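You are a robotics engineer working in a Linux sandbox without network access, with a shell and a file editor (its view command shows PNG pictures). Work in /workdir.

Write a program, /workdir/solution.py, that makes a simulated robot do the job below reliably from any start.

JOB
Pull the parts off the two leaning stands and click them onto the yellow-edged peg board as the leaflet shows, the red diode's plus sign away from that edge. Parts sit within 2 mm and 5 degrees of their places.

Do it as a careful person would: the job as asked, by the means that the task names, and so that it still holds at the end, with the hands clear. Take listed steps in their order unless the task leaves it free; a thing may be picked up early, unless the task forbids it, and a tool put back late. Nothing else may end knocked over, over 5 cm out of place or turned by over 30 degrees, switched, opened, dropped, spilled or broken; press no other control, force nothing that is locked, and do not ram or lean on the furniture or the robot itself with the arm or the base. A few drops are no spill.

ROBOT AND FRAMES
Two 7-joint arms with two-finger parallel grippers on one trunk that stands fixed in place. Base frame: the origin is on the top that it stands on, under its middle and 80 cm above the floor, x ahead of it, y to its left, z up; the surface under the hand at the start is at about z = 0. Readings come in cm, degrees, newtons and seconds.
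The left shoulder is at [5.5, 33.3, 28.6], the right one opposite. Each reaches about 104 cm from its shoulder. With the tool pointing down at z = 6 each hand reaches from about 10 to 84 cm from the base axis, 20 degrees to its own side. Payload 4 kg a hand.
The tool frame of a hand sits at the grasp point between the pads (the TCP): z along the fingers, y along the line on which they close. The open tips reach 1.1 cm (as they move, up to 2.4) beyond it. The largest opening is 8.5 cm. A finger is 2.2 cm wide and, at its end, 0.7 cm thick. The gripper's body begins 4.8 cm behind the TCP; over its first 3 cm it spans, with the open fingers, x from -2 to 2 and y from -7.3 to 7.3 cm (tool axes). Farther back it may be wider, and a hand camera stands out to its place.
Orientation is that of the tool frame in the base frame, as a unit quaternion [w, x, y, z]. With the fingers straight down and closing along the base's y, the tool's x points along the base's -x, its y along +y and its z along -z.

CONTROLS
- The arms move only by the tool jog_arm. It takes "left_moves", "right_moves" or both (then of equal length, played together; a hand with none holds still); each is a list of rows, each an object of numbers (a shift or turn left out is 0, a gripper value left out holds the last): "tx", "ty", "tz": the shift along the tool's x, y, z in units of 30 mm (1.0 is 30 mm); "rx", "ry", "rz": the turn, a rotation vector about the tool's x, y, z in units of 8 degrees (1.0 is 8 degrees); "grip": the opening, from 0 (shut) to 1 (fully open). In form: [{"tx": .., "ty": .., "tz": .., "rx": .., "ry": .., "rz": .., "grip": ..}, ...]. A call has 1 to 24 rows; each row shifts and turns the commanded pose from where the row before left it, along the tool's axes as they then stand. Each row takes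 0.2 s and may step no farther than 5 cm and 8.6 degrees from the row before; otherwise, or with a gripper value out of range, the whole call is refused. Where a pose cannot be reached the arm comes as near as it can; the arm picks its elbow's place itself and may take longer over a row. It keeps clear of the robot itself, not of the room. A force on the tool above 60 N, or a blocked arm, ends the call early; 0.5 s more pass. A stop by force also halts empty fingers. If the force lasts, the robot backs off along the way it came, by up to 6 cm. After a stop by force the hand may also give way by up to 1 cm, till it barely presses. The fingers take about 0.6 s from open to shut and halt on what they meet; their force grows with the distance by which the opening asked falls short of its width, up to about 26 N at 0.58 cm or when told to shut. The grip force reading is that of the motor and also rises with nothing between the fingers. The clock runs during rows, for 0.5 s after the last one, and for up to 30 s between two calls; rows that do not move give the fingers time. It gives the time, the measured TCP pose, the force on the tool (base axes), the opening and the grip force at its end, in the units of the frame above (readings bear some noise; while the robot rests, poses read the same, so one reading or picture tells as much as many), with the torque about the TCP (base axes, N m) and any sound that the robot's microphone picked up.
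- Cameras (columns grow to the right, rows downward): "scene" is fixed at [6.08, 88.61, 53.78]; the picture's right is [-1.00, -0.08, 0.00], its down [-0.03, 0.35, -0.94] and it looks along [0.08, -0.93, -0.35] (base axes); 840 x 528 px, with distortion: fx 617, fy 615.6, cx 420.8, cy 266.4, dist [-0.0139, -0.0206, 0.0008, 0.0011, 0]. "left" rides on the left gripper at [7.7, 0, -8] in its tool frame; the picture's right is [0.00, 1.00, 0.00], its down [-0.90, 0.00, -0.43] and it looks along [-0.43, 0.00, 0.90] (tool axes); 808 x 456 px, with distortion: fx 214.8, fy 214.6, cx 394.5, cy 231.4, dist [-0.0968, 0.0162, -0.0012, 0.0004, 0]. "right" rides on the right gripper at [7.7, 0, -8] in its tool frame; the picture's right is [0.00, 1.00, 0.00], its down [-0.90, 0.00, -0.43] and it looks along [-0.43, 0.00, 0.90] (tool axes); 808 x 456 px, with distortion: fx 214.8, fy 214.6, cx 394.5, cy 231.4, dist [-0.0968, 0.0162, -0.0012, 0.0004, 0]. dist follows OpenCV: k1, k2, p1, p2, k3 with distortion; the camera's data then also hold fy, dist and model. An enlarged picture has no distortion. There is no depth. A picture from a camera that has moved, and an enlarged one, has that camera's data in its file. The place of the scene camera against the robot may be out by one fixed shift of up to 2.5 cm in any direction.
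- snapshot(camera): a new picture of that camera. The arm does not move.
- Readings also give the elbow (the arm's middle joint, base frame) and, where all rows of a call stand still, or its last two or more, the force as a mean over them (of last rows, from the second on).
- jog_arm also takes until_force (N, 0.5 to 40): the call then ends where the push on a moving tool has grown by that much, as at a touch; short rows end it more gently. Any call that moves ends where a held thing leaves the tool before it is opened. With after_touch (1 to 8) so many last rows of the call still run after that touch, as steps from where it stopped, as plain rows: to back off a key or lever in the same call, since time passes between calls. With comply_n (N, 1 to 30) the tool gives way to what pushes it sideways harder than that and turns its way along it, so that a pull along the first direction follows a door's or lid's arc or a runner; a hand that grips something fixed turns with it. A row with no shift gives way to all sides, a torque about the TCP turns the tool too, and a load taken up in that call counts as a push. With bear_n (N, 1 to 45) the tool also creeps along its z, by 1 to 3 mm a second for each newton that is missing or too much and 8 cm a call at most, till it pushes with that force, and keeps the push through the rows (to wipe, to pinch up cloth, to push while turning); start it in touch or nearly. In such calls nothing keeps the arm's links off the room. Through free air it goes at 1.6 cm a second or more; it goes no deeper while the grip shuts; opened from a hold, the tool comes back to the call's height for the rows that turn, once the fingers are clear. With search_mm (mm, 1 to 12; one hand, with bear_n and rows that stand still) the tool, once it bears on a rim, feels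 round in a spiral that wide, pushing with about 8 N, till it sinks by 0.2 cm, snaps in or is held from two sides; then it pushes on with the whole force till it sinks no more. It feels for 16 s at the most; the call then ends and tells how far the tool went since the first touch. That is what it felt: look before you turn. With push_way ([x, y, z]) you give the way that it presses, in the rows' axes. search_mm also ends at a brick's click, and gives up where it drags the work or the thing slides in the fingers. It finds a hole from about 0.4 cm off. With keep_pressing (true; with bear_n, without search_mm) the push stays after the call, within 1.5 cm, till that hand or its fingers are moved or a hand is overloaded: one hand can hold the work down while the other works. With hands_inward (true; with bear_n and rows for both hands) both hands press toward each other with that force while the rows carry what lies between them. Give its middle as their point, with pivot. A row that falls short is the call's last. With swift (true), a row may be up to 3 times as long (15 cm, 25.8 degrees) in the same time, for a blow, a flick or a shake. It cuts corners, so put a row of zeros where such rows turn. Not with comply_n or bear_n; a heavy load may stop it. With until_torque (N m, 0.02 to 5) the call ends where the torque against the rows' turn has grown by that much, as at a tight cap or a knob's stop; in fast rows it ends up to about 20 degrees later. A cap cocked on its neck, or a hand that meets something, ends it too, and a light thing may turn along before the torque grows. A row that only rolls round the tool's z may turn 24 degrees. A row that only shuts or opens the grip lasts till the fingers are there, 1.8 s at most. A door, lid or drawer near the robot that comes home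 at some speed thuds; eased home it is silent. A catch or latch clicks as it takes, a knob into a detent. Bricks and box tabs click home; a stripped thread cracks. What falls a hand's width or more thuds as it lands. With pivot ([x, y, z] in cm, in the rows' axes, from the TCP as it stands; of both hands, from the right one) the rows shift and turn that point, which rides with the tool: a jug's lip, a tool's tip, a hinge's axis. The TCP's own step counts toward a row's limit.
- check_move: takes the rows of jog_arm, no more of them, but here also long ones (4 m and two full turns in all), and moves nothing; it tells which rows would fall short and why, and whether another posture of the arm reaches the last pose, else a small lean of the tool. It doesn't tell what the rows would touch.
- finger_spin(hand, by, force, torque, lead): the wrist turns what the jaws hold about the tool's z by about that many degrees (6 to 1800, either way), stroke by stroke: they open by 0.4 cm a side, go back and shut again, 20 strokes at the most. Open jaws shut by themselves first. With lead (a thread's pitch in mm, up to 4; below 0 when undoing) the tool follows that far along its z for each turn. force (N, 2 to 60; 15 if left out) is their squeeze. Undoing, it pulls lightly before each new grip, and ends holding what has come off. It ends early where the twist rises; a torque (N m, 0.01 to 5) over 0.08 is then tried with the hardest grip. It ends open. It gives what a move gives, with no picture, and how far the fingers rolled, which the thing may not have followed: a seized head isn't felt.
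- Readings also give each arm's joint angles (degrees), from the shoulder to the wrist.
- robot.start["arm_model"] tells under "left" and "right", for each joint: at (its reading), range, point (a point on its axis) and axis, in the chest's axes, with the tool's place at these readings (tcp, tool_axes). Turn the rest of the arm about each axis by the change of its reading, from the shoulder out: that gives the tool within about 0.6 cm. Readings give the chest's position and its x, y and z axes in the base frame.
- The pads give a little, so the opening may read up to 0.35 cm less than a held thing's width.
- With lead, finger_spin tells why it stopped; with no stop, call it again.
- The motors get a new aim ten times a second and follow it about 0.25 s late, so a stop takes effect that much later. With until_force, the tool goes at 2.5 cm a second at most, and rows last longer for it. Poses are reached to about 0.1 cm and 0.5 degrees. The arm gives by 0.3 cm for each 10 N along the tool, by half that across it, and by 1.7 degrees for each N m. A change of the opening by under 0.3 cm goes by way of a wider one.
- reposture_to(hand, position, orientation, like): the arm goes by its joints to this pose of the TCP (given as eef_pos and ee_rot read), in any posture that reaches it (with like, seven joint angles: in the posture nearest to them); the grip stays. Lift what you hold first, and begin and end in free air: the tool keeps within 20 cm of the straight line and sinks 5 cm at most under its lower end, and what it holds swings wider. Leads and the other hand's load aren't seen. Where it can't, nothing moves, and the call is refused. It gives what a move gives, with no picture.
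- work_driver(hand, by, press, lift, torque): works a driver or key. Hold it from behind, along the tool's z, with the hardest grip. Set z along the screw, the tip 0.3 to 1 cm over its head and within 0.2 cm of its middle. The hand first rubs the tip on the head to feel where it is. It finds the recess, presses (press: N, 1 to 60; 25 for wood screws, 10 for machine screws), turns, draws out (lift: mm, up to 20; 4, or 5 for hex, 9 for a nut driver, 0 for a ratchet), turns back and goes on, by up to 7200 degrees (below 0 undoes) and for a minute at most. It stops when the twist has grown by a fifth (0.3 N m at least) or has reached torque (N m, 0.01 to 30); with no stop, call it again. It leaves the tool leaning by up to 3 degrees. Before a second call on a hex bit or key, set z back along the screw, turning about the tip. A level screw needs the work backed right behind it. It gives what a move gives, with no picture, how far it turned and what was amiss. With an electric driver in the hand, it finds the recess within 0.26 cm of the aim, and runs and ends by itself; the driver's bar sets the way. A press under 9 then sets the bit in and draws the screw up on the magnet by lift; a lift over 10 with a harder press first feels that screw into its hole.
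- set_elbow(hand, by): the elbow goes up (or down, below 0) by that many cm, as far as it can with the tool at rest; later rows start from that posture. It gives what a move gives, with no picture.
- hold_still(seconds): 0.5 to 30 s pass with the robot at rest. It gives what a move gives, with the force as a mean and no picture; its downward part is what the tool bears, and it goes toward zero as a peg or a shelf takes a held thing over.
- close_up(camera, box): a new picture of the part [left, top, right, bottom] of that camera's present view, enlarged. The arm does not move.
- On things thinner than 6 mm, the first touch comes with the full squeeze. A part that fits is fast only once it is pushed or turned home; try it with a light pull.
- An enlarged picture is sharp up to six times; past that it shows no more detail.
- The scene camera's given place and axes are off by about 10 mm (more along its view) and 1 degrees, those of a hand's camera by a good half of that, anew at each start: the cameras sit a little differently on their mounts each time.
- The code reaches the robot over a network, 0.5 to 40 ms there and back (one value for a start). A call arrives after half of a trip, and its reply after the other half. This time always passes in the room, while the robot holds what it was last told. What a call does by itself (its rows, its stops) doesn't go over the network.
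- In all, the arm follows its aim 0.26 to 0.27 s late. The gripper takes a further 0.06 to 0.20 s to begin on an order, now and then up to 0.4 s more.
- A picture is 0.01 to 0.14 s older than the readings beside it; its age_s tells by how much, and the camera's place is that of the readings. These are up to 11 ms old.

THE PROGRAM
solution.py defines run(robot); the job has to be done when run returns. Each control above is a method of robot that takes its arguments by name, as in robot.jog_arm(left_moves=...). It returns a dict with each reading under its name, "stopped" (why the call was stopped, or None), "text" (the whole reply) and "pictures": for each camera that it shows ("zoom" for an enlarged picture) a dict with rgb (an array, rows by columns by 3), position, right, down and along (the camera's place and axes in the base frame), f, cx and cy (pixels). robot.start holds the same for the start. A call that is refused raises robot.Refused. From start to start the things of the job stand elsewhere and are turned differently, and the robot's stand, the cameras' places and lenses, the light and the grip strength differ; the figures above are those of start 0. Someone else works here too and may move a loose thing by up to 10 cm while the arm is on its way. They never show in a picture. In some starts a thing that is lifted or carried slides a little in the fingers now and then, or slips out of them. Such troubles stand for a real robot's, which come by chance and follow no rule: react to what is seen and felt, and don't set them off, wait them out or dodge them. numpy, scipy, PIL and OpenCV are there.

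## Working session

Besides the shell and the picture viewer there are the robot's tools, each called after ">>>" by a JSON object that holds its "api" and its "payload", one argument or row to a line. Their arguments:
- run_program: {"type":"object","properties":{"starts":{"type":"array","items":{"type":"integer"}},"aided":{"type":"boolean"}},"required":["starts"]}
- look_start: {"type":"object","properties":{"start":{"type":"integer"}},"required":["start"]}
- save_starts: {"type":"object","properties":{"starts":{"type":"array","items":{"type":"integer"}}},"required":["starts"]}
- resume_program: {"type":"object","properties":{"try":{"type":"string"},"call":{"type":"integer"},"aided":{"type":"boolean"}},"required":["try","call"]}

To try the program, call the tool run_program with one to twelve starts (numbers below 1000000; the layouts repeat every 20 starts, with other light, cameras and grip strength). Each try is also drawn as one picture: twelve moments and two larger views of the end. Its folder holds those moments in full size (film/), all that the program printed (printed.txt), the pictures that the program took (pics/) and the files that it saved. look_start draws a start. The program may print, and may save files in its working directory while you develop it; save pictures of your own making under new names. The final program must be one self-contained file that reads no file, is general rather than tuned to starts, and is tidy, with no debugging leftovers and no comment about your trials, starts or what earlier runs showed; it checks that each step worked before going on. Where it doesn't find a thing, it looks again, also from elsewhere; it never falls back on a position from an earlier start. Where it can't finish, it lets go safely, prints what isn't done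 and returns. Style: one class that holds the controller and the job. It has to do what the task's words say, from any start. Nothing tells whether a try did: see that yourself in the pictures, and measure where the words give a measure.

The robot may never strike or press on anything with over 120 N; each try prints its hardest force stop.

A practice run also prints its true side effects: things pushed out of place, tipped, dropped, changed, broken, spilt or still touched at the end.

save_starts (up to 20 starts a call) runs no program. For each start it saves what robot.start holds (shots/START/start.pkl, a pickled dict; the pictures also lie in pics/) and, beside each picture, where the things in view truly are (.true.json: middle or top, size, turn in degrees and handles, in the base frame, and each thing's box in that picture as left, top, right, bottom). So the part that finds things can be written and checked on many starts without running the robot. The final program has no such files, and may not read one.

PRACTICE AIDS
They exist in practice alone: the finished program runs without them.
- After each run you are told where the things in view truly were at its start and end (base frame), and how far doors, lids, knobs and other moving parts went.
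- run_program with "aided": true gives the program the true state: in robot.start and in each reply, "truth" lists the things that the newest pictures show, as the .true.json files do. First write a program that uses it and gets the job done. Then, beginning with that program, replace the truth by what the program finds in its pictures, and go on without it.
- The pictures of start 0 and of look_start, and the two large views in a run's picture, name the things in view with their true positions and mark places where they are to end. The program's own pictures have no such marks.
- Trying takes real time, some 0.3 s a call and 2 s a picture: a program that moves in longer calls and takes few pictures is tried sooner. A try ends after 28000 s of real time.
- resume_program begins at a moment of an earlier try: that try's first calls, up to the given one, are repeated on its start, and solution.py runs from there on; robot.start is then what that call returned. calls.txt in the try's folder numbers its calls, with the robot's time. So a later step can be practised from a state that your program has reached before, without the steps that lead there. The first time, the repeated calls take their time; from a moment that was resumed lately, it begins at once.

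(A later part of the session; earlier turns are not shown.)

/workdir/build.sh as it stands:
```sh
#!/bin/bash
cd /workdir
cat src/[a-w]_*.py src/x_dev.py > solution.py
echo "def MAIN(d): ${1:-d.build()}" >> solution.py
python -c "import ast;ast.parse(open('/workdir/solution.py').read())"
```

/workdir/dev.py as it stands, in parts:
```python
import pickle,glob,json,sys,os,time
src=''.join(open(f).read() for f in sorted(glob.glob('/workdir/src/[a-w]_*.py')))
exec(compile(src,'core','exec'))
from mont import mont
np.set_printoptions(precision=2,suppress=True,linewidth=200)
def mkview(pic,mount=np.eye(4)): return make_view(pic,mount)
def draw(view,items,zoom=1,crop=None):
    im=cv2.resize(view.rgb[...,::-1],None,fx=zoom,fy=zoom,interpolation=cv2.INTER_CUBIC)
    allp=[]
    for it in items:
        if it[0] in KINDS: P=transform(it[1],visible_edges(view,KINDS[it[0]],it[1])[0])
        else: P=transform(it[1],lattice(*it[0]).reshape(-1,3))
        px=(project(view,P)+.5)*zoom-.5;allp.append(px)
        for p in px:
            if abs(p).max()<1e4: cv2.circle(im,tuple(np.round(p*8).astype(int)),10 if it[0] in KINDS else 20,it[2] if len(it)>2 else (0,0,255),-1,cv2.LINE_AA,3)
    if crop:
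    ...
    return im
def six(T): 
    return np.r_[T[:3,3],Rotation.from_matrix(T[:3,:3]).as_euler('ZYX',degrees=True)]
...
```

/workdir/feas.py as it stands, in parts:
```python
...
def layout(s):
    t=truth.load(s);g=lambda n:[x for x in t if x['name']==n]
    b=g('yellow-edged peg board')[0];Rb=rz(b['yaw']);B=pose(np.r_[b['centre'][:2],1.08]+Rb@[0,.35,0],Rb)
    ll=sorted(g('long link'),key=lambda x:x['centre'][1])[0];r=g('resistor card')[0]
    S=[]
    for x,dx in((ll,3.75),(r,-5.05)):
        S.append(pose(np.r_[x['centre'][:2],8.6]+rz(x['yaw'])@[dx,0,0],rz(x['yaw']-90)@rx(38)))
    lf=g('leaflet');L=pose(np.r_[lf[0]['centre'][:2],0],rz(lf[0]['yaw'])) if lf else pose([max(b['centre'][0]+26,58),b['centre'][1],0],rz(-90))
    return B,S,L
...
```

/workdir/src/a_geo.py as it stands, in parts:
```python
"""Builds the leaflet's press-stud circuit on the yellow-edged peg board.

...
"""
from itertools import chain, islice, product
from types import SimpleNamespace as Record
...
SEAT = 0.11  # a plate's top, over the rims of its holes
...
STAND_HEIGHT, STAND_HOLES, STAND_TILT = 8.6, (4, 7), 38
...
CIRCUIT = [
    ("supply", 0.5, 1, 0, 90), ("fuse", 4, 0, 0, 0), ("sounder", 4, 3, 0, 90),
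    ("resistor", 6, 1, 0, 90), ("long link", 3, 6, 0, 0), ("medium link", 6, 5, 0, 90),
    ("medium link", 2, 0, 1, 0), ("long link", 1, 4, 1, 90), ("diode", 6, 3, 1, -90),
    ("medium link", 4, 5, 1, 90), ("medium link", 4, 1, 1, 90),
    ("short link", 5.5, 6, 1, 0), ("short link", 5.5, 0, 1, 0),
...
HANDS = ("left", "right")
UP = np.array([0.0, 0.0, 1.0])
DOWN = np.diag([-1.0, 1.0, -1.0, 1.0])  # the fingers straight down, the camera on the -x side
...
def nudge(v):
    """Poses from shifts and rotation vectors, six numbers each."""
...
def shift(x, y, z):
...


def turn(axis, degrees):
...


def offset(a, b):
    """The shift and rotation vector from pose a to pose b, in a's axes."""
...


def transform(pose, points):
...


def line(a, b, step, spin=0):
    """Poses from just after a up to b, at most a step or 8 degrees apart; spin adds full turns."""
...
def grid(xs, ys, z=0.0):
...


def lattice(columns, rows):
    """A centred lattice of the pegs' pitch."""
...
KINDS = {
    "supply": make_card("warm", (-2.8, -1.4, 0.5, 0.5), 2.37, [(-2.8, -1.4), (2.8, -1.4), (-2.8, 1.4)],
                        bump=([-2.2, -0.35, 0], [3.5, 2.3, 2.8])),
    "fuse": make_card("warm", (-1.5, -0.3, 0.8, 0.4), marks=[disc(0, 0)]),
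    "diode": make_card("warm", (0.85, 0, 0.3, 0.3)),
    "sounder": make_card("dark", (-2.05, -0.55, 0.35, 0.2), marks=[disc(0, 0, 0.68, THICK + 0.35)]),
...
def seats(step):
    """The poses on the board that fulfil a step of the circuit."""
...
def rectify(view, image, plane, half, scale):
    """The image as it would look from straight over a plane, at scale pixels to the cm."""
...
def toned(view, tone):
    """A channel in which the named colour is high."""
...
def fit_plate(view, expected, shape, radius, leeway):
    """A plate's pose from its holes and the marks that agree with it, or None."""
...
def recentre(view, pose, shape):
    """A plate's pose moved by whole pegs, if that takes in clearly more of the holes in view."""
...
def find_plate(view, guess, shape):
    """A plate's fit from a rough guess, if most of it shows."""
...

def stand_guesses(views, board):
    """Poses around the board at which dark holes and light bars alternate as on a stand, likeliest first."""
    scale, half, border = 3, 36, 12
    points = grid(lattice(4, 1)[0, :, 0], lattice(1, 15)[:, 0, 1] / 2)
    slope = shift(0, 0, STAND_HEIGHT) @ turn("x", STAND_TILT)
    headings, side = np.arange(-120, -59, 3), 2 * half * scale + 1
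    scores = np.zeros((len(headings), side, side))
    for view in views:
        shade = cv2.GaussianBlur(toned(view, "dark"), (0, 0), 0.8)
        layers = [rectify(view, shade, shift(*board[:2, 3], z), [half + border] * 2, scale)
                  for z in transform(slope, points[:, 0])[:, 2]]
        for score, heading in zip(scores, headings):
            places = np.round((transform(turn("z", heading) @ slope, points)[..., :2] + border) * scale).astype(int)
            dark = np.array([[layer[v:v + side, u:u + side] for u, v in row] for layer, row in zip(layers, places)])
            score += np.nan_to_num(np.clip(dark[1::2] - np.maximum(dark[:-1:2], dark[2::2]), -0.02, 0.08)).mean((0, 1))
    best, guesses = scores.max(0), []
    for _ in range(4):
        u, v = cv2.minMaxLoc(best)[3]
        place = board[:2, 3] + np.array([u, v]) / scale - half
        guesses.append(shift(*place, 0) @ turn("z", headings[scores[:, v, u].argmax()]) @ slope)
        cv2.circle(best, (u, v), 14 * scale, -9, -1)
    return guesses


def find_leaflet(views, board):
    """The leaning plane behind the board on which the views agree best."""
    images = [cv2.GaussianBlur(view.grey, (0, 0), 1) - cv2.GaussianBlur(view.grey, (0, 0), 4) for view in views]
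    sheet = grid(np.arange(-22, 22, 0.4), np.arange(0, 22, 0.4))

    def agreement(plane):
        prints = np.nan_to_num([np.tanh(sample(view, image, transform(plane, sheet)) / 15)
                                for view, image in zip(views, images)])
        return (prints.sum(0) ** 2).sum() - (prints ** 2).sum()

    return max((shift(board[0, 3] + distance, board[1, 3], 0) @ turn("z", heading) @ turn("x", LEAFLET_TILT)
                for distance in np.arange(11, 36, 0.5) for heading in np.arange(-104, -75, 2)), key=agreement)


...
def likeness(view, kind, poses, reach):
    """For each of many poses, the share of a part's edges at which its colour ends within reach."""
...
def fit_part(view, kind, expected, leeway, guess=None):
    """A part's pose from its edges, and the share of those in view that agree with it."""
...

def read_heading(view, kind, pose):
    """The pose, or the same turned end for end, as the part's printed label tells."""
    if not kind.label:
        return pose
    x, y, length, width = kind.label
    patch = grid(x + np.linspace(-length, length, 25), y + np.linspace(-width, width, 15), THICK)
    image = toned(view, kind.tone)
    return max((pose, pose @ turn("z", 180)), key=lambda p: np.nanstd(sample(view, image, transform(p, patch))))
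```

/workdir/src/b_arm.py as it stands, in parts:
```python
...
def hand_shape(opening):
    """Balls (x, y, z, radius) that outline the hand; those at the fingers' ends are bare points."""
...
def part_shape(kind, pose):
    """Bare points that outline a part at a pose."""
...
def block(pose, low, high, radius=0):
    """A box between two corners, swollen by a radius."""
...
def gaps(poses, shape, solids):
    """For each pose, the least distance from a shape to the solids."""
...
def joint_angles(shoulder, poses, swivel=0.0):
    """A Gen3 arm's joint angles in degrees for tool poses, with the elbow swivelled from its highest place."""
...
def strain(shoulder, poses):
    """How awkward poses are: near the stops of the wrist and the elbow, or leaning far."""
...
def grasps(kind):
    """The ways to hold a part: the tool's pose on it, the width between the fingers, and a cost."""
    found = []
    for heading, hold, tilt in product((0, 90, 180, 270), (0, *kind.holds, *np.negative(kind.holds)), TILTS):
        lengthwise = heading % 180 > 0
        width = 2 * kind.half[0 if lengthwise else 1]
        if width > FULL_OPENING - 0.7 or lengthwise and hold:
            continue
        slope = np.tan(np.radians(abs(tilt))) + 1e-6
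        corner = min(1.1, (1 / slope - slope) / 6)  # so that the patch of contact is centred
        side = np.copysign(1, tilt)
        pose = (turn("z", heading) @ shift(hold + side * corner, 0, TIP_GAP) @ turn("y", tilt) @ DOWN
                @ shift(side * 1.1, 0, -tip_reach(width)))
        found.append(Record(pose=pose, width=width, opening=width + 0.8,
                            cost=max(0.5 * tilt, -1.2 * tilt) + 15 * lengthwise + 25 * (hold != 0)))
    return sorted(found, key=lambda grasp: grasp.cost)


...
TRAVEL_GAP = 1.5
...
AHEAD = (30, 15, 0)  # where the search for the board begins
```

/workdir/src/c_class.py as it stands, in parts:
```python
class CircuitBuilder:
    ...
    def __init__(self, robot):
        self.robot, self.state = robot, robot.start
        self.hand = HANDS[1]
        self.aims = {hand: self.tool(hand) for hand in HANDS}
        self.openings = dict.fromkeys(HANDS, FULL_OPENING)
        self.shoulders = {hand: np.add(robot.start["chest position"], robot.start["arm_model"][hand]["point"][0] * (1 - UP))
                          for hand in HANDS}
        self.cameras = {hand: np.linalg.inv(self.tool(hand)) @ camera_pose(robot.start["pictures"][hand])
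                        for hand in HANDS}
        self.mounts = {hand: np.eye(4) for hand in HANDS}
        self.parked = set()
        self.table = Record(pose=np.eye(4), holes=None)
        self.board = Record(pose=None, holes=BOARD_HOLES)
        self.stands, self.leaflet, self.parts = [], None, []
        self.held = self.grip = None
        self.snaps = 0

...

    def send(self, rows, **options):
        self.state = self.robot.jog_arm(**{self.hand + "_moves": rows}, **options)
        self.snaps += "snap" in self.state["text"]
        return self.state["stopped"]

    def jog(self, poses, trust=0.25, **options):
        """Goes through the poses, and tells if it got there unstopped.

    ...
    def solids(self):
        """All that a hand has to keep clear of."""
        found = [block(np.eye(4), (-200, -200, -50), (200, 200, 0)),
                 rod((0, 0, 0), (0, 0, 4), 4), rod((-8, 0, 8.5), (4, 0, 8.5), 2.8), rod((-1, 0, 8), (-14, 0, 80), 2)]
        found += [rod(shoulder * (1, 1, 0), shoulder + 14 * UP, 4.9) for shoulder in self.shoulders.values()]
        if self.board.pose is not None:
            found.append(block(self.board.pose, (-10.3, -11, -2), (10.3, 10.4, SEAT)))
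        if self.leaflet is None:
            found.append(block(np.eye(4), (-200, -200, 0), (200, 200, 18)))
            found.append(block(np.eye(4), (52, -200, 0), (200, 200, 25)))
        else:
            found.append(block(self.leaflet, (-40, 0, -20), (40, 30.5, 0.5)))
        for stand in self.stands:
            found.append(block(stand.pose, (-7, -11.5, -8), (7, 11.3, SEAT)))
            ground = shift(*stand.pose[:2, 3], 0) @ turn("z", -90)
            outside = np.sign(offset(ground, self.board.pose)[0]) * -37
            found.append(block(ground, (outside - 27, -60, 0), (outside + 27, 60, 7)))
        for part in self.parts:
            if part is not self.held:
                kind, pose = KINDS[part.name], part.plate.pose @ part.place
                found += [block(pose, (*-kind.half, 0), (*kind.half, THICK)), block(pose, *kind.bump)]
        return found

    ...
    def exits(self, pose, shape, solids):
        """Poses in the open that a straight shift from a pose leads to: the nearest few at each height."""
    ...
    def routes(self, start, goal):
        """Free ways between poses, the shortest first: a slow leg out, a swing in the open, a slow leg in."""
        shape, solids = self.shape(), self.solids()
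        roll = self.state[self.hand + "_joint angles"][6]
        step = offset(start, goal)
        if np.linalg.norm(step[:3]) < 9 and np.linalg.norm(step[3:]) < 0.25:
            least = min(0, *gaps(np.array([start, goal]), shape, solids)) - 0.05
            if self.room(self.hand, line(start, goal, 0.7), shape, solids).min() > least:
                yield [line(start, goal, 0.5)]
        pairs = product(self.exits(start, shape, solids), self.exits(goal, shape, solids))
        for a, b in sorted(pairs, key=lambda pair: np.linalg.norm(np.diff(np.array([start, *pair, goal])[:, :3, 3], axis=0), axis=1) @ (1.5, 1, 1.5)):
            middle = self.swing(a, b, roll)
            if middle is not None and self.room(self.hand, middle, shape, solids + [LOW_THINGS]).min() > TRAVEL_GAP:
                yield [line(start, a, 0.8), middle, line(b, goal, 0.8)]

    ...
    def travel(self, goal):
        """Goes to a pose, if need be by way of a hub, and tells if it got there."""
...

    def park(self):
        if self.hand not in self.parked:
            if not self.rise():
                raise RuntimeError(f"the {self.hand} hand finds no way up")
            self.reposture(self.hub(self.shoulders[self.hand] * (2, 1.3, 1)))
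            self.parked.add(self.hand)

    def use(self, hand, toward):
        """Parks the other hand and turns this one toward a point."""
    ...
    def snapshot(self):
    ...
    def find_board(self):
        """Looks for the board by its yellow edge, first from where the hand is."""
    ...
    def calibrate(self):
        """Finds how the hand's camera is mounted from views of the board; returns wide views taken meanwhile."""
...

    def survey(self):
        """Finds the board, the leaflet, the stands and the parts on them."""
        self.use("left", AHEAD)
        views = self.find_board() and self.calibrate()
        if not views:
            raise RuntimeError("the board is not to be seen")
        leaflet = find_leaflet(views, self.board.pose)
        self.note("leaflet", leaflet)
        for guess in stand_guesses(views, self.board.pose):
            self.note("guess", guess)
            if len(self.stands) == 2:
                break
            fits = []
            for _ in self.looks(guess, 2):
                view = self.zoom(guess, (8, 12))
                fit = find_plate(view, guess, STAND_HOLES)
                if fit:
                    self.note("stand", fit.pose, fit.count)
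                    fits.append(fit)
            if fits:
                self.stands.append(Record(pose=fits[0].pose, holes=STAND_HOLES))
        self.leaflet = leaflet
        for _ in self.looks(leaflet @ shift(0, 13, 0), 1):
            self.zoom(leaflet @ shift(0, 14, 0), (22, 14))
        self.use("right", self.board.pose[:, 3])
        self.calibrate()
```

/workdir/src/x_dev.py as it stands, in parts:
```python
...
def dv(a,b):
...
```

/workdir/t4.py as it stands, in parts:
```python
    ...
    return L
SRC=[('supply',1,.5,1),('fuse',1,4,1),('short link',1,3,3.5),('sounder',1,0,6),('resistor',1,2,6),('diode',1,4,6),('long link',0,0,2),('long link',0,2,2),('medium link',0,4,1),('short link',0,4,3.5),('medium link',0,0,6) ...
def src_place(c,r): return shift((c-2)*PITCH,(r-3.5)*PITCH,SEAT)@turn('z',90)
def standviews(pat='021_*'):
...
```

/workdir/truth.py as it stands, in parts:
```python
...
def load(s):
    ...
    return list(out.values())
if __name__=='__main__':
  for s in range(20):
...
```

View /workdir/v/a.png

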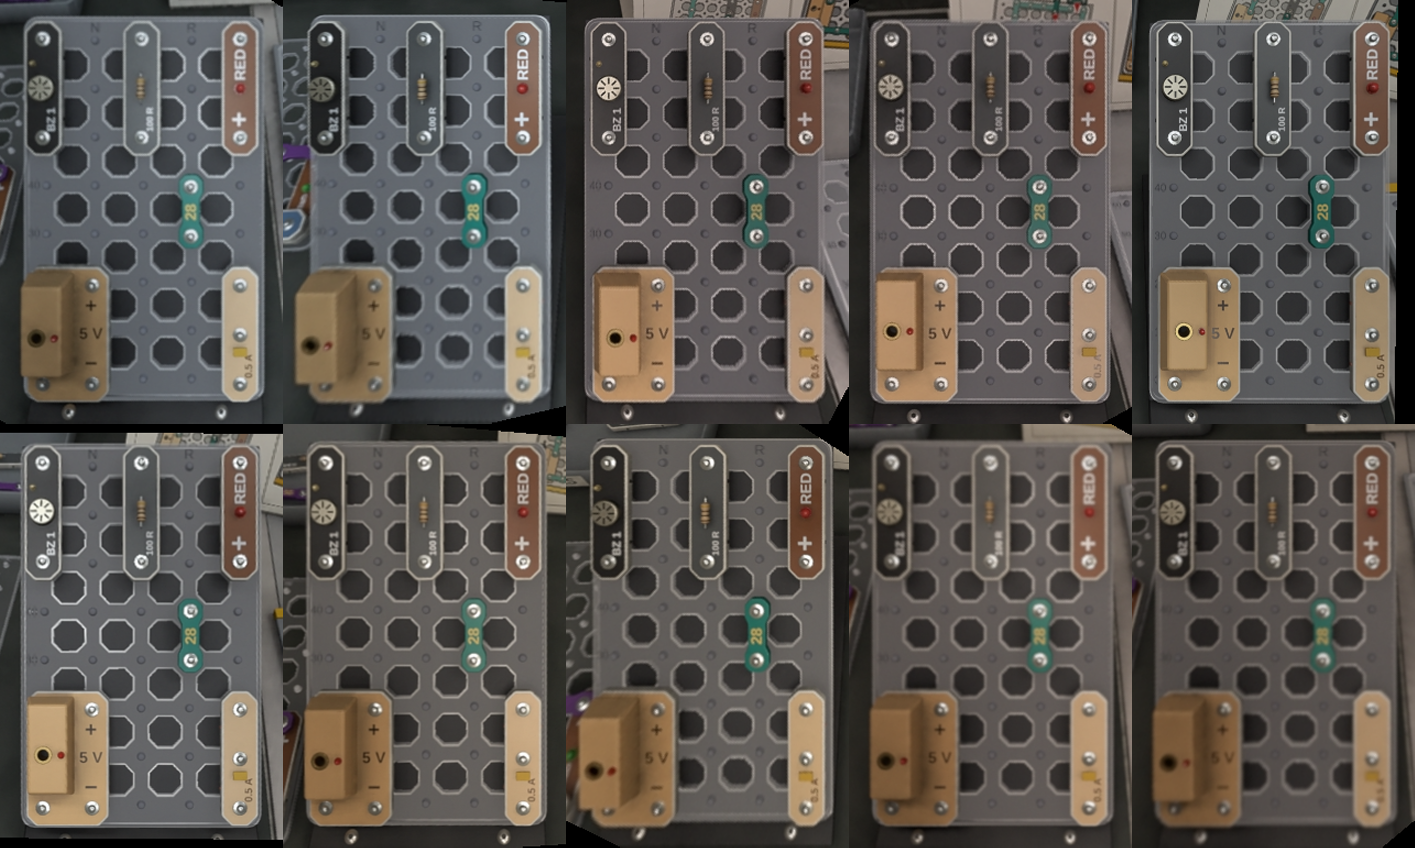

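```bash
cd /workdir && cat > t5.py <<'EOF'
from t4 import *
def overlap(a,pa,b,pb):
    return gaps(pa[None],part_shape(KINDS[a],np.eye(4)),[block(pb,(*-KINDS[b].half,-1),(*KINDS[b].half,1))])[0]<0
for r,v,S,mod in standviews():
    t=time.time();out=[];taken=[]
    for name,k in KINDS.items():
        C=[]
        for h in (0,90,180,270):
            P=nudge(np.c_[lattice(9,15).reshape(-1,3)/2+[0,0,SEAT],np.zeros((135,3))])@turn('z',h)
            C+=list(zip(likeness(v,k,S@P,.2),P))
        C.sort(key=lambda c:-c[0]);true=[src_place(c,row) for n,si,c,row in SRC if si==mod and n==name]
        tr=[]
        for sc,P in C:
            if any(overlap(name,P,n,Q) for n,Q in taken): continue
            if any(np.abs(P[:2,3]-T[:2,3]).max()<.1 and abs(P[0,0])<.1 for T in true): taken.append((name,P));tr.append(sc);continue
            out.append('%s %s/%.2f(%.2f)'%(name[:3],len(true)==len(tr) and '%.2f'%min(tr+[9]),sc,fit_part(v,k,S@P,(.2,.2,.03,.3,.3,3))[1]));break
        taken+=[(name,T) for T in true]
    print(r,mod,' '.join(out).replace('9.00','-'),round(time.time()-t,1))
EOF
python t5.py
```

```text
_start0 1 sup 0.99/0.72(0.65) fus 1.00/0.88(0.74) dio 1.00/0.29(0.11) sou 0.98/0.89(0.86) res 0.99/0.42(0.24) lon -/0.39(0.35) med -/0.64(0.58) sho 0.97/0.10(0.00) 1.2
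_start0 1 sup 0.94/0.71(0.67) fus 1.00/0.90(0.88) dio 1.00/0.27(0.00) sou 1.00/0.93(0.91) res 1.00/0.45(0.27) lon -/0.37(0.30) med -/0.62(0.51) sho 0.96/0.10(0.00) 1.5
_start0 0 sup -/0.45(0.28) fus -/0.36(0.21) dio -/0.41(0.24) sou -/0.77(0.44) res -/0.81(0.45) lon 1.00/0.91(0.88) med 0.95/0.36(0.16) sho 0.95/0.10(0.00) 2.0
_start0 0 sup -/0.40(0.26) fus -/0.32(0.16) dio -/0.36(0.17) sou -/0.75(0.47) res -/0.79(0.50) lon 1.00/0.92(0.87) med 0.97/0.34(0.15) sho 0.96/0.08(0.00) 1.8
_start1 0 sup -/0.40(0.23) fus -/0.32(0.20) dio -/0.36(0.22) sou -/0.72(0.32) res -/0.75(0.35) lon 1.00/0.93(0.76) med False/0.88(0.76) sho 0.99/0.09(0.00) 1.2
_start1 0 sup -/0.40(0.23) fus -/0.33(0.17) dio -/0.37(0.19) sou -/0.82(0.51) res -/0.88(0.57) lon 1.00/0.90(0.87) med False/0.85(0.77) sho 0.94/0.05(0.00) 1.3
start15 1 sup 1.00/0.70(0.64) fus 0.99/0.88(0.90) dio 1.00/0.22(0.19) sou 0.99/0.93(0.88) res 1.00/0.46(0.21) lon -/0.40(0.31) med -/0.64(0.52) sho 0.98/0.15(0.00) 1.2
start15 1 sup 1.00/0.70(0.65) fus 1.00/0.87(0.88) dio 0.99/0.20(0.00) sou 1.00/0.91(0.89) res 1.00/0.54(0.21) lon -/0.39(0.34) med -/0.62(0.59) sho 0.97/0.18(0.00) 1.1
start15 0 sup -/0.40(0.24) fus -/0.31(0.16) dio -/0.35(0.19) sou -/0.85(0.50) res -/0.87(0.55) lon 1.00/0.90(0.90) med 0.93/0.34(0.17) sho 0.94/0.07(0.00) 1.4
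start15 0 sup -/0.44(0.26) fus -/0.34(0.19) dio -/0.38(0.22) sou -/0.70(0.34) res -/0.74(0.40) lon 1.00/0.93(0.88) med 0.98/0.36(0.14) sho 0.98/0.18(0.20) 1.3
_start4 1 sup 1.00/0.68(0.62) fus 1.00/0.88(0.91) dio 1.00/0.17(0.00) sou 1.00/0.93(0.90) res 1.00/0.50(0.14) lon -/0.37(0.23) med -/0.62(0.39) sho 0.97/0.14(0.00) 1.3
_start4 1 sup 1.00/0.69(0.63) fus 1.00/0.87(0.87) dio 0.99/0.18(0.00) sou 0.99/0.91(0.88) res 1.00/0.52(0.21) lon -/0.37(0.34) med -/0.61(0.59) sho 0.96/0.07(0.00) 1.9
_start4 0 sup -/0.42(0.21) fus -/0.34(0.16) dio -/0.38(0.17) sou -/0.78(0.43) res -/0.84(0.49) lon 1.00/0.92(0.85) med 0.96/0.36(0.14) sho 0.97/0.10(0.00) 2.0
_start4 0 sup -/0.42(0.25) fus -/0.34(0.18) dio -/0.38(0.20) sou -/0.81(0.60) res -/0.86(0.48) lon 1.00/0.92(0.81) med 0.97/0.37(0.15) sho 0.97/0.18(0.00) 2.0
_start7 1 sup 1.00/0.71(0.64) fus 1.00/0.88(0.88) dio 1.00/0.22(0.09) sou 0.99/0.90(0.88) res 1.00/0.45(0.20) lon -/0.39(0.35) med -/0.63(0.57) sho 0.97/0.06(0.00) 2.2
_start7 1 sup 0.92/0.70(0.67) fus 1.00/0.90(0.88) dio 1.00/0.26(0.15) sou 1.00/0.93(0.90) res 1.00/0.46(0.28) lon -/0.38(0.28) med -/0.63(0.47) sho 0.97/0.08(0.00) 1.4
_start7 0 sup -/0.43(0.27) fus -/0.34(0.18) dio -/0.38(0.20) sou -/0.78(0.44) res -/0.81(0.45) lon 1.00/0.89(0.83) med 0.94/0.34(0.12) sho 0.92/0.12(0.00) 1.8
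_start7 0 sup -/0.40(0.26) fus -/0.31(0.15) dio -/0.35(0.17) sou -/0.77(0.46) res -/0.81(0.48) lon 1.00/0.88(0.88) med 0.92/0.34(0.15) sho 0.92/0.06(0.00) 1.9
_start9 1 sup 1.00/0.71(0.59) fus 1.00/0.87(0.67) dio 1.00/0.25(0.00) sou 0.99/0.88(0.80) res 0.99/0.45(0.19) lon -/0.39(0.32) med -/0.63(0.50) sho 0.97/0.09(0.00) 1.9
_start9 1 sup 0.99/0.71(0.60) fus 0.99/0.88(0.69) dio 1.00/0.23(0.00) sou 0.99/0.92(0.86) res 1.00/0.43(0.23) lon -/0.40(0.30) med -/0.64(0.51) sho 0.97/0.08(0.00) 1.4
_start9 0 sup -/0.43(0.35) fus -/0.34(0.24) dio -/0.38(0.27) sou -/0.72(0.45) res -/0.75(0.51) lon 1.00/0.89(0.81) med 0.94/0.36(0.23) sho 0.92/0.17(0.00) 1.4
_start9 0 sup -/0.40(0.27) fus -/0.33(0.18) dio -/0.36(0.21) sou -/0.72(0.29) res -/0.72(0.46) lon 1.00/0.88(0.84) med 0.91/0.34(0.14) sho 0.92/0.07(0.00) 1.3
```

```bash
cd /workdir && python - <<'EOF'
s=open('/workdir/src/a_geo.py').read()
a=s.index('def stand_guesses(');b=s.index('def find_leaflet')
s=s[:a]+'''def stand_guesses(view, around, leaflet):
    """Poses before the leaflet at which dark holes and light bars alternate as on a stand, likeliest first."""
    scale, half, border = 3, 24, 12
    shade = cv2.GaussianBlur(toned(view, "dark"), (0, 0), 0.8)
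    points = grid(lattice(4, 1)[0, :, 0], lattice(1, 15)[:, 0, 1] / 2)
    slope = shift(0, 0, STAND_HEIGHT) @ turn("x", STAND_TILT)
    layers = [rectify(view, shade, shift(*around[:2], z), [half + border] * 2, scale)
              for z in transform(slope, points[:, 0])[:, 2]]
    headings, side, scores = np.arange(-120, -59, 3), 2 * half * scale + 1, []
    for heading in headings:
        places = np.round((transform(turn("z", heading) @ slope, points)[..., :2] + border) * scale).astype(int)
        dark = np.array([[layer[v:v + side, u:u + side] for u, v in row] for layer, row in zip(layers, places)])
        contrast = dark[1::2] - np.maximum(dark[:-1:2], dark[2::2])
        scores.append(np.nan_to_num(np.clip(contrast, -0.02, 0.08)).mean((0, 1)))
    ground = grid(*(np.linspace(middle - half, middle + half, side) for middle in around[:2]))
    best = np.where(transform(np.linalg.inv(leaflet), ground)[..., 2] > 3, np.max(scores, 0), -1)
    for _ in range(2):
        u, v = cv2.minMaxLoc(best)[3]
        yield shift(*ground[v, u]) @ turn("z", headings[np.argmax([score[v, u] for score in scores])]) @ slope
        best[np.linalg.norm(ground - ground[v, u], axis=2) < 12] = -1


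'''+s[b:]
s=s.replace("np.arange(-104, -75, 2)","np.arange(-111, -68, 3)")
s=s.replace('''def read_heading(''','''def spot_part(view, kind, expected, leeway):
    """Like fit_part, for a part that may lie up to twice its leeway from the expected pose, within its plane."""
    steps = [np.arange(-int(2 * most / step), int(2 * most / step) + 1) * step
             for most, step in zip(np.take(leeway, (0, 1, 5)), (0.25, 0.25, 4))]
    moves = np.array([(x, y, 0, 0, 0, np.radians(angle)) for x, y, angle in product(*steps)])
    poses = expected @ nudge(moves)
    scores = likeness(view, kind, poses, 0.2) - 0.03 * np.linalg.norm(moves * (1, 1, 0, 0, 0, 3), axis=1)
    return fit_part(view, kind, expected, leeway, poses[scores.argmax()])


def read_heading(''')
open('/workdir/src/a_geo.py','w').write(s)

s=open('/workdir/src/b_arm.py').read()
s=s.replace("found.append(Record(pose=pose, width=width, opening=width + 0.8,","found.append(Record(pose=pose, width=width, opening=width + 0.8, lengthwise=lengthwise, tilt=tilt,")
s+='''GRASPS = {name: grasps(kind) for name, kind in KINDS.items()}
PULL, HOVER = 1.0, 1.9  # how far a part is drawn off its pegs; how high it waits over its seat
REGRIP_COST = 45
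'''
open('/workdir/src/b_arm.py','w').write(s)

s=open('/workdir/src/c_class.py').read()
s=s.replace('''        if self.leaflet is None:
            found.append(block(np.eye(4), (-200, -200, 0), (200, 200, 18)))
            found''','''        if len(self.stands) < 2:
            found.append(block(np.eye(4), (-200, -200, 0), (200, 200, 17)))
        if self.leaflet is None:
            found''')
s=s.replace("self.held = self.grip = None","self.held = self.grasp = self.grip = None\n        self.hands = list(HANDS)")
s=s.replace('''        self.snaps += "snap" in self.state["text"]
''','''        self.snaps += "snap" in self.state["text"]
        if self.held is not None and not self.holding():
            self.aims[self.hand] = self.tool()
            raise RuntimeError(f"the {self.held.name} has slipped out of the fingers")
''')
s=s.replace('''    def send(self''','''    def holding(self):
        return -0.9 < self.state[self.hand + "_opening"] - self.grasp.width < 0.4

    def send(self''')
s=s.replace('''    def park(self):''','''    def approach(self, goal, back):
        """Goes to the open pose next to a goal that lies most nearly so far back along the tool."""
        shape, solids, ideal = self.shape(), self.solids(), goal @ shift(0, 0, -back)
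        room = self.room(self.hand, line(goal, ideal, 0.7), shape, solids)
        ends = [ideal] if room.min() > 0 and room[-1] > TRAVEL_GAP else self.exits(goal, shape, solids)
        if not ends or not self.travel(min(ends, key=lambda end: np.linalg.norm(end - ideal))):
            raise RuntimeError(f"the {self.hand} hand finds no way to {goal[:3, 3].round(1)}")

    def close_in(self, goal):
        if not self.follow(goal):
            raise RuntimeError(f"the {self.hand} hand cannot reach {goal[:3, 3].round(1)}")

    def park(self):''')
a=s.index('    def survey(')
s=s[:a]+'''    def find_stand(self, side):
        """Looks for a stand to one side of the board; returns its plate and a view of it."""
        near = shift(self.board.pose[0, 3] - 4, self.board.pose[1, 3] + 22 * side, STAND_HEIGHT)
        for _ in self.looks(near @ turn("z", -90) @ turn("x", STAND_TILT), 4):
            for guess in stand_guesses(self.snapshot(), near[:, 3], self.leaflet):
                if all(np.linalg.norm(offset(guess, stand.pose)[:3]) > 12 for stand in self.stands):
                    stand = Record(pose=guess, holes=STAND_HOLES, views=[])
                    if self.view_stand(stand):
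                        return stand
        raise RuntimeError("a stand is not to be seen")

    def view_stand(self, stand):
        view = self.zoom(stand.pose, (8, 12))
        fit = find_plate(view, stand.pose, STAND_HOLES)
        if fit:
            stand.pose = fit.pose
            stand.views.append((view, fit.pose))
        return fit is not None

    def take_stock(self):
        """Lists the parts that the views of the stands show, and tells if all are there."""
        self.parts = []
        pegs = nudge(np.c_[lattice(9, 15).reshape(-1, 3) / 2 + SEAT * UP, np.zeros((135, 3))])
        for name, kind in KINDS.items():
            wanted, seen = sum(step[0] == name for step in CIRCUIT), []
            for stand, heading in product(self.stands, range(0, 360, 90)):
                for view, pose in stand.views:
                    places = pegs @ turn("z", heading)
                    seen += [(score, stand, np.linalg.inv(pose) @ read_heading(view, kind, pose @ place))
                             for score, place in zip(likeness(view, kind, pose @ places, 0.2), places) if score > 0.9]
            for _, stand, place in sorted(seen, key=lambda entry: -entry[0]):
                if wanted and self.unoccupied(kind, stand.pose @ place):
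                    self.parts.append(Record(name=name, plate=stand, place=place, fast=False, failures=Counter()))
                    wanted -= 1
        return len(self.parts) == len(CIRCUIT)

    def unoccupied(self, kind, pose):
        """Whether a part at a pose would be clear of the listed parts."""
        others = [block(part.plate.pose @ part.place, (*-KINDS[part.name].half, -0.3), (*KINDS[part.name].half, 0.4))
                  for part in self.parts]
        return not others or gaps(pose[None], part_shape(kind, np.eye(4)), others)[0] > 0

    def survey(self):
        """Finds the board, the leaflet, the stands and the parts on them."""
        self.use("left", AHEAD)
        views = self.find_board() and self.calibrate()
        if not views:
            raise RuntimeError("the board is not to be seen")
        self.leaflet = find_leaflet(views, self.board.pose)
        for side in (1, -1):
            self.stands.append(self.find_stand(side))
        further = zip(*(self.looks(stand.pose, 4) for stand in ()))
        looks = [self.looks(stand.pose, 3) for stand in self.stands]
        for index in (1, 0) * 3:
            if self.take_stock():
                break
            if next(looks[index], None) is not None:
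                self.view_stand(self.stands[index])
        self.use("right", self.board.pose[:, 3])
        if not self.calibrate():
            self.hands.remove("right")

    def refit(self, view, plate):
        """Refines a plate's pose from a view, and tells if it still lies where it was."""
        fit = fit_plate(view, plate.pose, plate.holes, 0.6, (0.3, 0.3, 0.15, 0.4, 0.4, 1.5))
        if not fit or fit.count < 5:
            return False
        move = offset(plate.pose, recentre(view, fit.pose, plate.holes))
        if np.linalg.norm(move[:3]) > 0.6 or np.linalg.norm(move[3:]) > 0.04:
            return False
        plate.pose = fit.pose
        return True

    def check_part(self, part):
        """Refines the pose of a part that lies before the hand, and tells if it is there."""
        view = self.zoom(part.plate.pose @ part.place, (7.5, 6))
        if part.plate.holes and not self.refit(view, part.plate):
            return False
        expected = part.plate.pose @ part.place
        leeway = (0.1, 0.1, 0.03, 0.3, 0.3, 1.5) if part.plate.holes else (0.7, 0.7, 0.05, 0.4, 0.4, 8)
        pose, score = spot_part(view, KINDS[part.name], expected, leeway)
        self.note("check", part.name, dv(expected, pose), round(score, 2))
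        if score > 0.45:
            part.place = np.linalg.inv(part.plate.pose) @ pose
        return score > 0.45

    def check_grip(self, view):
        """Measures how the held part sits in the hand."""
        tool = view.stated @ np.linalg.inv(self.cameras[self.hand])
        leeway = (0.1, 0.5, 0.12, 4, 1.5, 3) if self.grasp.lengthwise else (0.5, 0.1, 0.12, 1.5, 3, 2)
        expected = tool @ np.linalg.inv(self.grasp.pose)
        pose, score = spot_part(view, KINDS[self.held.name], expected, leeway)
        self.note("grip", dv(expected, pose), round(score, 2))
        if score > 0.3:
            self.grip = np.linalg.inv(tool) @ pose
        return score > 0.3

    # ------------------------------------------------------------ planning

    def grasp_costs(self, hand, grasp, poses, lift, solids):
        """For a part at each of many poses, what it costs to have it in a grasp there; inf if that cannot be."""
        shape, tools = hand_shape(grasp.opening), poses @ grasp.pose
        free = self.room(hand, tools, shape, solids) > 0
        free[free] = self.room(hand, poses[free] @ shift(0, 0, lift) @ grasp.pose, shape, solids) > 0
        return np.where(free, 6 * strain(self.shoulders[hand], tools), np.inf)

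    def seat_costs(self, step, hand, grasp, solids):
        return self.grasp_costs(hand, grasp, self.board.pose @ seats(step), HOVER, solids) + 30 * (grasp.tilt < -20)

    def sites(self, step, solids):
        """Free poses on the table before and behind the board, and the cost from each to the step's seat."""
        x, y = self.board.pose[:2, 3]
        poses = nudge([(along, y + aside, 0, 0, 0, heading) for along, aside, heading in product(
            np.arange(10, x + 30, 2.5), np.arange(-12, 13, 3), np.radians(range(0, 360, 30)))])
        poses = poses[gaps(poses, part_shape(KINDS[step[0]], np.eye(4)), solids[1:]) > 1.5]
        ways = sorted(((grasp.cost + self.seat_costs(step, hand, grasp, solids).min(), hand, grasp)
                       for hand in self.hands for grasp in GRASPS[step[0]]), key=lambda way: way[0])
        onward = [cost + self.grasp_costs(hand, grasp, poses, 4, solids) for cost, hand, grasp in ways[:6]]
        return poses, np.min(onward, 0) + 0.3 * np.linalg.norm(poses[:, :2, 3] - (x, y), axis=1)

    def plan(self, step):
        """The cheapest way to a step's seat: a part, a hand, a grasp, and a site to regrip at or None."""
        solids, picks, plans = self.solids(), [], []
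        loose = [part for part in self.parts if part.name == step[0] and not part.fast]
        poses = np.array([part.plate.pose @ part.place for part in loose]).reshape(-1, 4, 4)
        for hand, (index, grasp) in product(self.hands, enumerate(GRASPS[step[0]])):
            costs = grasp.cost + 4 * (hand != self.hand) + self.grasp_costs(hand, grasp, poses, PULL, solids)
            onward = self.seat_costs(step, hand, grasp, solids).min() if np.isfinite(costs).any() else np.inf
            for cost, part in zip(costs, loose):
                cost += 25 * part.failures[hand, index] - 100 * (part.plate.holes != STAND_HOLES)
                picks.append((cost, part, hand, grasp))
                plans.append((cost + onward, part, hand, grasp, None))
        picks.sort(key=lambda pick: pick[0])
        if plans and min(plan[0] for plan in plans) > picks[0][0] + REGRIP_COST:
            sites, onward = self.sites(step, solids)
            for cost, part, hand, grasp in picks[:10]:
                costs = cost + REGRIP_COST + onward + self.grasp_costs(hand, grasp, sites, 4, solids)
                if len(costs):
                    plans.append((costs.min(), part, hand, grasp, sites[costs.argmin()]))
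        cost, *best = min(plans, key=lambda plan: plan[0], default=[np.inf])
        if cost == np.inf:
            raise RuntimeError(f"no {step[0]} can be brought to its seat")
        self.note("plan", step, round(cost), best[1], dv(DOWN, best[2].pose), best[0].plate.pose @ best[0].place, best[3] if best[3] is not None else "")
        return best

    # ------------------------------------------------------------ handling

    def pick(self, part, hand, grasp):
        def over(height):
            return part.plate.pose @ part.place @ shift(0, 0, height) @ grasp.pose

        self.use(hand, over(0)[:, 3])
        self.set_opening(grasp.opening)
        self.approach(over(PULL), 4.5)
        if not self.check_part(part):
            raise RuntimeError(f"the {part.name} is not where it was")
        self.close_in(over(PULL))
        self.settle(over(PULL))
        self.creep(over(0), 0.2, 6)
        self.note("at", dv(over(0), self.tool()))
        self.grasp = grasp
        self.set_opening(0)
        self.note("closed", self.state[hand + "_opening"], round(grasp.width, 2), self.state[hand + "_force"])
        if not self.holding():
            self.set_opening(grasp.opening)
            self.creep(over(PULL))
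            raise RuntimeError(f"the fingers missed the {part.name}")
        self.held, self.grip = part, np.linalg.inv(grasp.pose)
        if not self.creep(over(PULL), 0.25, 20):
            raise RuntimeError(f"the {part.name} does not come off")

    def release(self, plate, place):
        """Lets go of the held part and draws back from it."""
        part, self.held = self.held, None
        part.plate, part.place = plate, place
        self.set_opening(self.grasp.opening - 0.1)
        self.creep(shift(0, 0, 1.6) @ self.aims[self.hand], force=15)
        return part

    def put_down(self, site):
        def over(height):
            return site @ shift(0, 0, height) @ np.linalg.inv(self.grip)

        self.approach(over(PULL), 3)
        self.check_grip(self.zoom(self.tool() @ self.grip, (5, 4)))
        self.close_in(over(PULL))
        self.creep(over(-0.3), 0.15, 4)
        self.note("down", dv(site, self.tool() @ self.grip))
        self.release(self.table, site)

    def press_on(self, step):
        """Clicks the held part onto its seat."""
        def over(height):
            return self.board.pose @ seat @ shift(0, 0, height) @ np.linalg.inv(self.grip)

        costs = self.seat_costs(step, self.hand, self.grasp, self.solids())
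        seat = seats(step)[costs.argmin()]
        self.approach(over(HOVER), 4.5)
        if not self.refit(self.zoom(self.board.pose, (12, 12)), self.board):
            raise RuntimeError("the board is not where it was")
        for _ in range(3):
            self.close_in(over(HOVER))
            view = self.zoom(self.board.pose @ seat @ shift(0, 0, 1), np.maximum(KINDS[step[0]].half + 1, 5))
            before = self.board.pose
            self.note("refit", self.refit(view, self.board), dv(before, self.board.pose))
            self.check_grip(view)
            self.settle(over(0.7))
            self.note("settled", dv(self.board.pose @ seat, self.tool() @ self.grip))
            snaps = self.snaps
            self.creep(over(-0.45), 0.12, 9)
            self.note("pressed", dv(self.board.pose @ seat, self.tool() @ self.grip), self.state[self.hand + "_force"], self.snaps - snaps)
            if self.snaps > snaps:
                part = self.release(self.board, seat)
                part.fast = True
                self.approach(self.aims[self.hand], 4)
                self.check_part(part)
                part.place = seat
                return
            self.creep(over(HOVER), force=20)
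        raise RuntimeError(f"the {step[0]} does not click on")

    def do_step(self, step):
        for _ in range(3):
            part, hand, grasp, site = self.plan(step)
            self.pick(part, hand, grasp)
            if site is None:
                return self.press_on(step)
            self.put_down(site)

    def build(self):
        self.survey()
        for step in CIRCUIT:
            self.do_step(step)
        self.park()
'''
s=s.replace("        further = zip(*(self.looks(stand.pose, 4) for stand in ()))\n","")
open('/workdir/src/c_class.py','w').write(s)
s=open('/workdir/src/a_geo.py').read()
s=s.replace("from itertools import","from collections import Counter\nfrom itertools import")
open('/workdir/src/a_geo.py','w').write(s)
EOF
cat > off.py <<'EOF'
from t4 import *
import truth
class Stub:
    def __init__(s,start): s.start=start
class Off(CircuitBuilder):
    def __init__(s,n):
        st=pickle.load(open(f'shots/{n}/start.pkl','rb'));super().__init__(Stub(st));s.out=[];s.state=dict(st)
        t=truth.load(n);g=lambda n:[x for x in t if x['name']==n]
        b=g('yellow-edged peg board')[0];s.board.pose=shift(*b['centre'][:2],1.08)@turn('z',b['yaw'])@shift(0,.35,0)
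        ll=sorted(g('long link'),key=lambda x:x['centre'][1])[0];r=g('resistor card')[0]
        s.stands=[Record(pose=shift(*x['centre'][:2],8.6)@turn('z',x['yaw'])@shift(dx,0,0)@turn('z',-90)@turn('x',38),holes=STAND_HOLES) for x,dx in((ll,3.75),(r,-5.05))]
        lf=g('leaflet');L=shift(*lf[0]['centre'][:2],0)@turn('z',lf[0]['yaw']) if lf else shift(max(b['centre'][0]+26,53),b['centre'][1],0)@turn('z',-90)
        s.leaflet=L@shift(0,-9.65,0)@turn('x',62)
        s.parts=[Record(name=n,plate=s.stands[si],place=src_place(c,r),fast=False,failures=Counter()) for n,si,c,r in SRC]
        s.len=0;s.hubs=0;s.high=0
    def note(s,*a):
        if a[0]=='plan': s.cost=a[2]
    def at(s,T):
        s.aims[s.hand]=T;s.state[s.hand+'_joint angles']=joint_angles(s.shoulders[s.hand],T[None])[0]
    def tool(s,hand=None):
        return s.aims[hand or s.hand] if hasattr(s,'aims') else super().tool(hand)
    def reposture(s,g):
        s.at(g)
        if s.held: s.out.append('HUB!')
    def follow(s,goal):
        for legs in s.routes(s.aims[s.hand],goal):
            if s.held: s.high=max(s.high,max(l[:,2,3].max() for l in legs))
            s.at(goal);return True
        s.out.append('(nf)');return False
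    def creep(s,goal,*a,**k): s.at(goal);return True
    def set_opening(s,o): s.openings[s.hand]=o
    def holding(s): return True
    def check_part(s,p): return True
    def check_grip(s,v): return True
    def zoom(s,*a): return None
    def refit(s,*a): s.snaps+=0;return True
    def settle(s,g): s.at(g)
    def press_on(s,step):
        c=s.creep
        def creep(goal,*a,**k): s.snaps+=1;return c(goal)
        s.creep=creep;super().press_on(step);s.creep=c
    def plan(s,step):
        part,hand,g,site=super().plan(step)
        s.out.append('%s:%s%s%d%s=%d%s'%(step[0][:3],hand[0],'L' if g.lengthwise else '',g.tilt,'o' if g.cost-max(.5*g.tilt,-1.2*g.tilt)>20 else '',s.cost%100 if s.cost<0 else s.cost,'' if site is None else '>T(%d,%d)'%tuple(site[:2,3])))
        return part,hand,g,site
if __name__=='__main__':
  for n in map(int,sys.argv[1:]):
    t=time.time();o=Off(n)
    try:
        for step in CIRCUIT: o.do_step(step)
    except RuntimeError as e: o.out.append('FAIL '+str(e))
    print(n,' '.join(o.out),'high %.0f'%o.high,'%.0fs'%(time.time()-t),flush=True)
EOF
(OMP_NUM_THREADS=1 python off.py 0 1 2 3 4 5 6 7 8 9 > f0.txt 2>&1 &  OMP_NUM_THREADS=1 python off.py 10 11 12 13 14 15 16 17 18 19 > f1.txt 2>&1; wait); cat f0.txt f1.txt
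```

```text
Still running in the background as job /tmp/bash_jobs.1000/9a2586073947 (pid 3261).
```

```bash
cd /workdir && cat f0.txt f1.txt
```

```text
0 sup:r-42=134>T(17,0) sup:lL-12=35 fus:r0=5 sou:r24=22 res:r24=83>T(17,9) res:rL0=16 lon:r0=5 med:rL-12=32 med:l0=7 lon:l12=14 dio:rL-12=39 med:l0=5 med:l0=2 sho:l0=5 sho:r24=26 high 22 86s
1 sup:lL0=30 fus:lL24=47 sou:l0=10 (nf) res:lL-12=37 lon:r24=20 med:r0=9 (nf) HUB! med:r12=10 lon:l36=58 (nf) (nf) (nf) FAIL the left hand finds no way to [40.  42.2  6.5] high 32 82s
2 sup:r12=10 fus:r0=2 sou:r0=4 res:r12=14 lon:l0=5 med:lL-12=33 med:l0=4 lon:l0=3 FAIL no diode can be brought to its seat high 24 57s
3 sup:l12=27 fus:l36=43 sou:l0=11 (nf) res:l-12=21 lon:l0=7 med:r24=19 med:r12=8 lon:l24=32 dio:lL-12=37 med:l0=4 med:r0=7 (nf) HUB! sho:r0=3 sho:l36=43 high 32 86s
4 sup:lL24=126>T(37,31) sup:rL0=30 fus:lL46=130>T(10,19) (nf) HUB! fus:r0=17 sou:lL36=62 res:lL24=53 lon:r0=14 med:r-12=20 med:r0=2 lon:r12=8 dio:rL36=94>T(37,22) dio:r0=5 med:r0=3 med:l36=36 sho:rL-24=83 sho:l46=52 high 32 107s
5 sup:r46=36 fus:r0=1 sou:r12=15 res:r46=40 lon:l0=5 med:l0=1 (nf) HUB! med:l0=2 lon:l0=2 dio:r0=5 med:l0=5 med:l0=2 sho:l0=1 sho:r-12=20 high 32 92s
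6 sup:r24=19 fus:r12=8 sou:r0=6 res:r0=4 lon:l0=5 med:lL-12=33 med:l0=4 lon:l0=2 dio:r12=12 med:l0=6 med:l12=9 sho:r0=5 sho:l0=6 high 20 48s
10 sup:r24=18 fus:r0=1 sou:r0=4 res:r0=3 lon:l0=5 med:lL-12=33 med:l0=4 lon:l0=2 dio:l12=13 med:l0=2 med:l12=10 sho:l-12=18 sho:r0=6 high 21 62s
11 sup:l24=33 fus:lL24=49 sou:l-12=19 res:l24=96>T(12,17) res:rL0=20 lon:r0=5 med:rL-12=32 med:r0=3 lon:r12=13 dio:l24=165>T(12,17) dio:rL-24=83 med:r0=3 med:r24=17 sho:r0=2 sho:l24=34 high 23 83s
12 sup:r-42o=161>T(20,0) sup:rL-12=35 fus:r-12=20 sou:r24=25 res:r24=20 lon:l0=5 med:l0=1 med:l0=4 lon:l0=2 dio:r12=11 med:l0=5 med:l24=20 sho:l12=7 sho:r36=33 high 25 78s
13 sup:r24=20 fus:r12=8 sou:r0=7 res:r0=3 lon:r0=5 med:r12=8 med:r0=4 lon:l0=6 dio:r0=6 med:l0=5 med:l0=3 sho:l0=6 sho:r12=13 high 18 62s
14 sup:l24=106>T(15,18) (nf) HUB! sup:r12=24 fus:lL24=54 sou:l0=14 res:l24=96>T(17,18) res:rL0=19 lon:r12=7 med:rL-12=34 med:r0=4 lon:r24=20 dio:l24=103>T(17,18) dio:rL0=20 med:r0=4 med:r0=2 sho:r0=2 sho:l36=42 high 32 103s
15 sup:l36o=69 fus:lL36=58 sou:l24=29 res:l24=32 lon:r0=8 med:r0=2 med:r46o=65 lon:r12=14 dio:lL24=54 med:r0=6 med:r0=2 sho:r0=2 sho:l36=45 high 37 80s
16 sup:rL-36=94 fus:rL24=33 sou:r12=17 res:r12=12 lon:l0=5 med:lL0=20 med:l0=3 lon:l0=2 dio:r0=6 med:r0=3 med:r0=5 sho:l0=9 sho:r24=26 high 20 54s
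17 sup:r46o=59 fus:r0=2 sou:r12=13 res:r0=3 lon:l0=5 med:lL0=20 med:l0=4 lon:l0=2 dio:r0=6 med:l0=6 med:l12=9 sho:l0=5 sho:r0=6 high 19 55s
```

```bash
cd /workdir && ./build.sh
```

```text
(no output)
```

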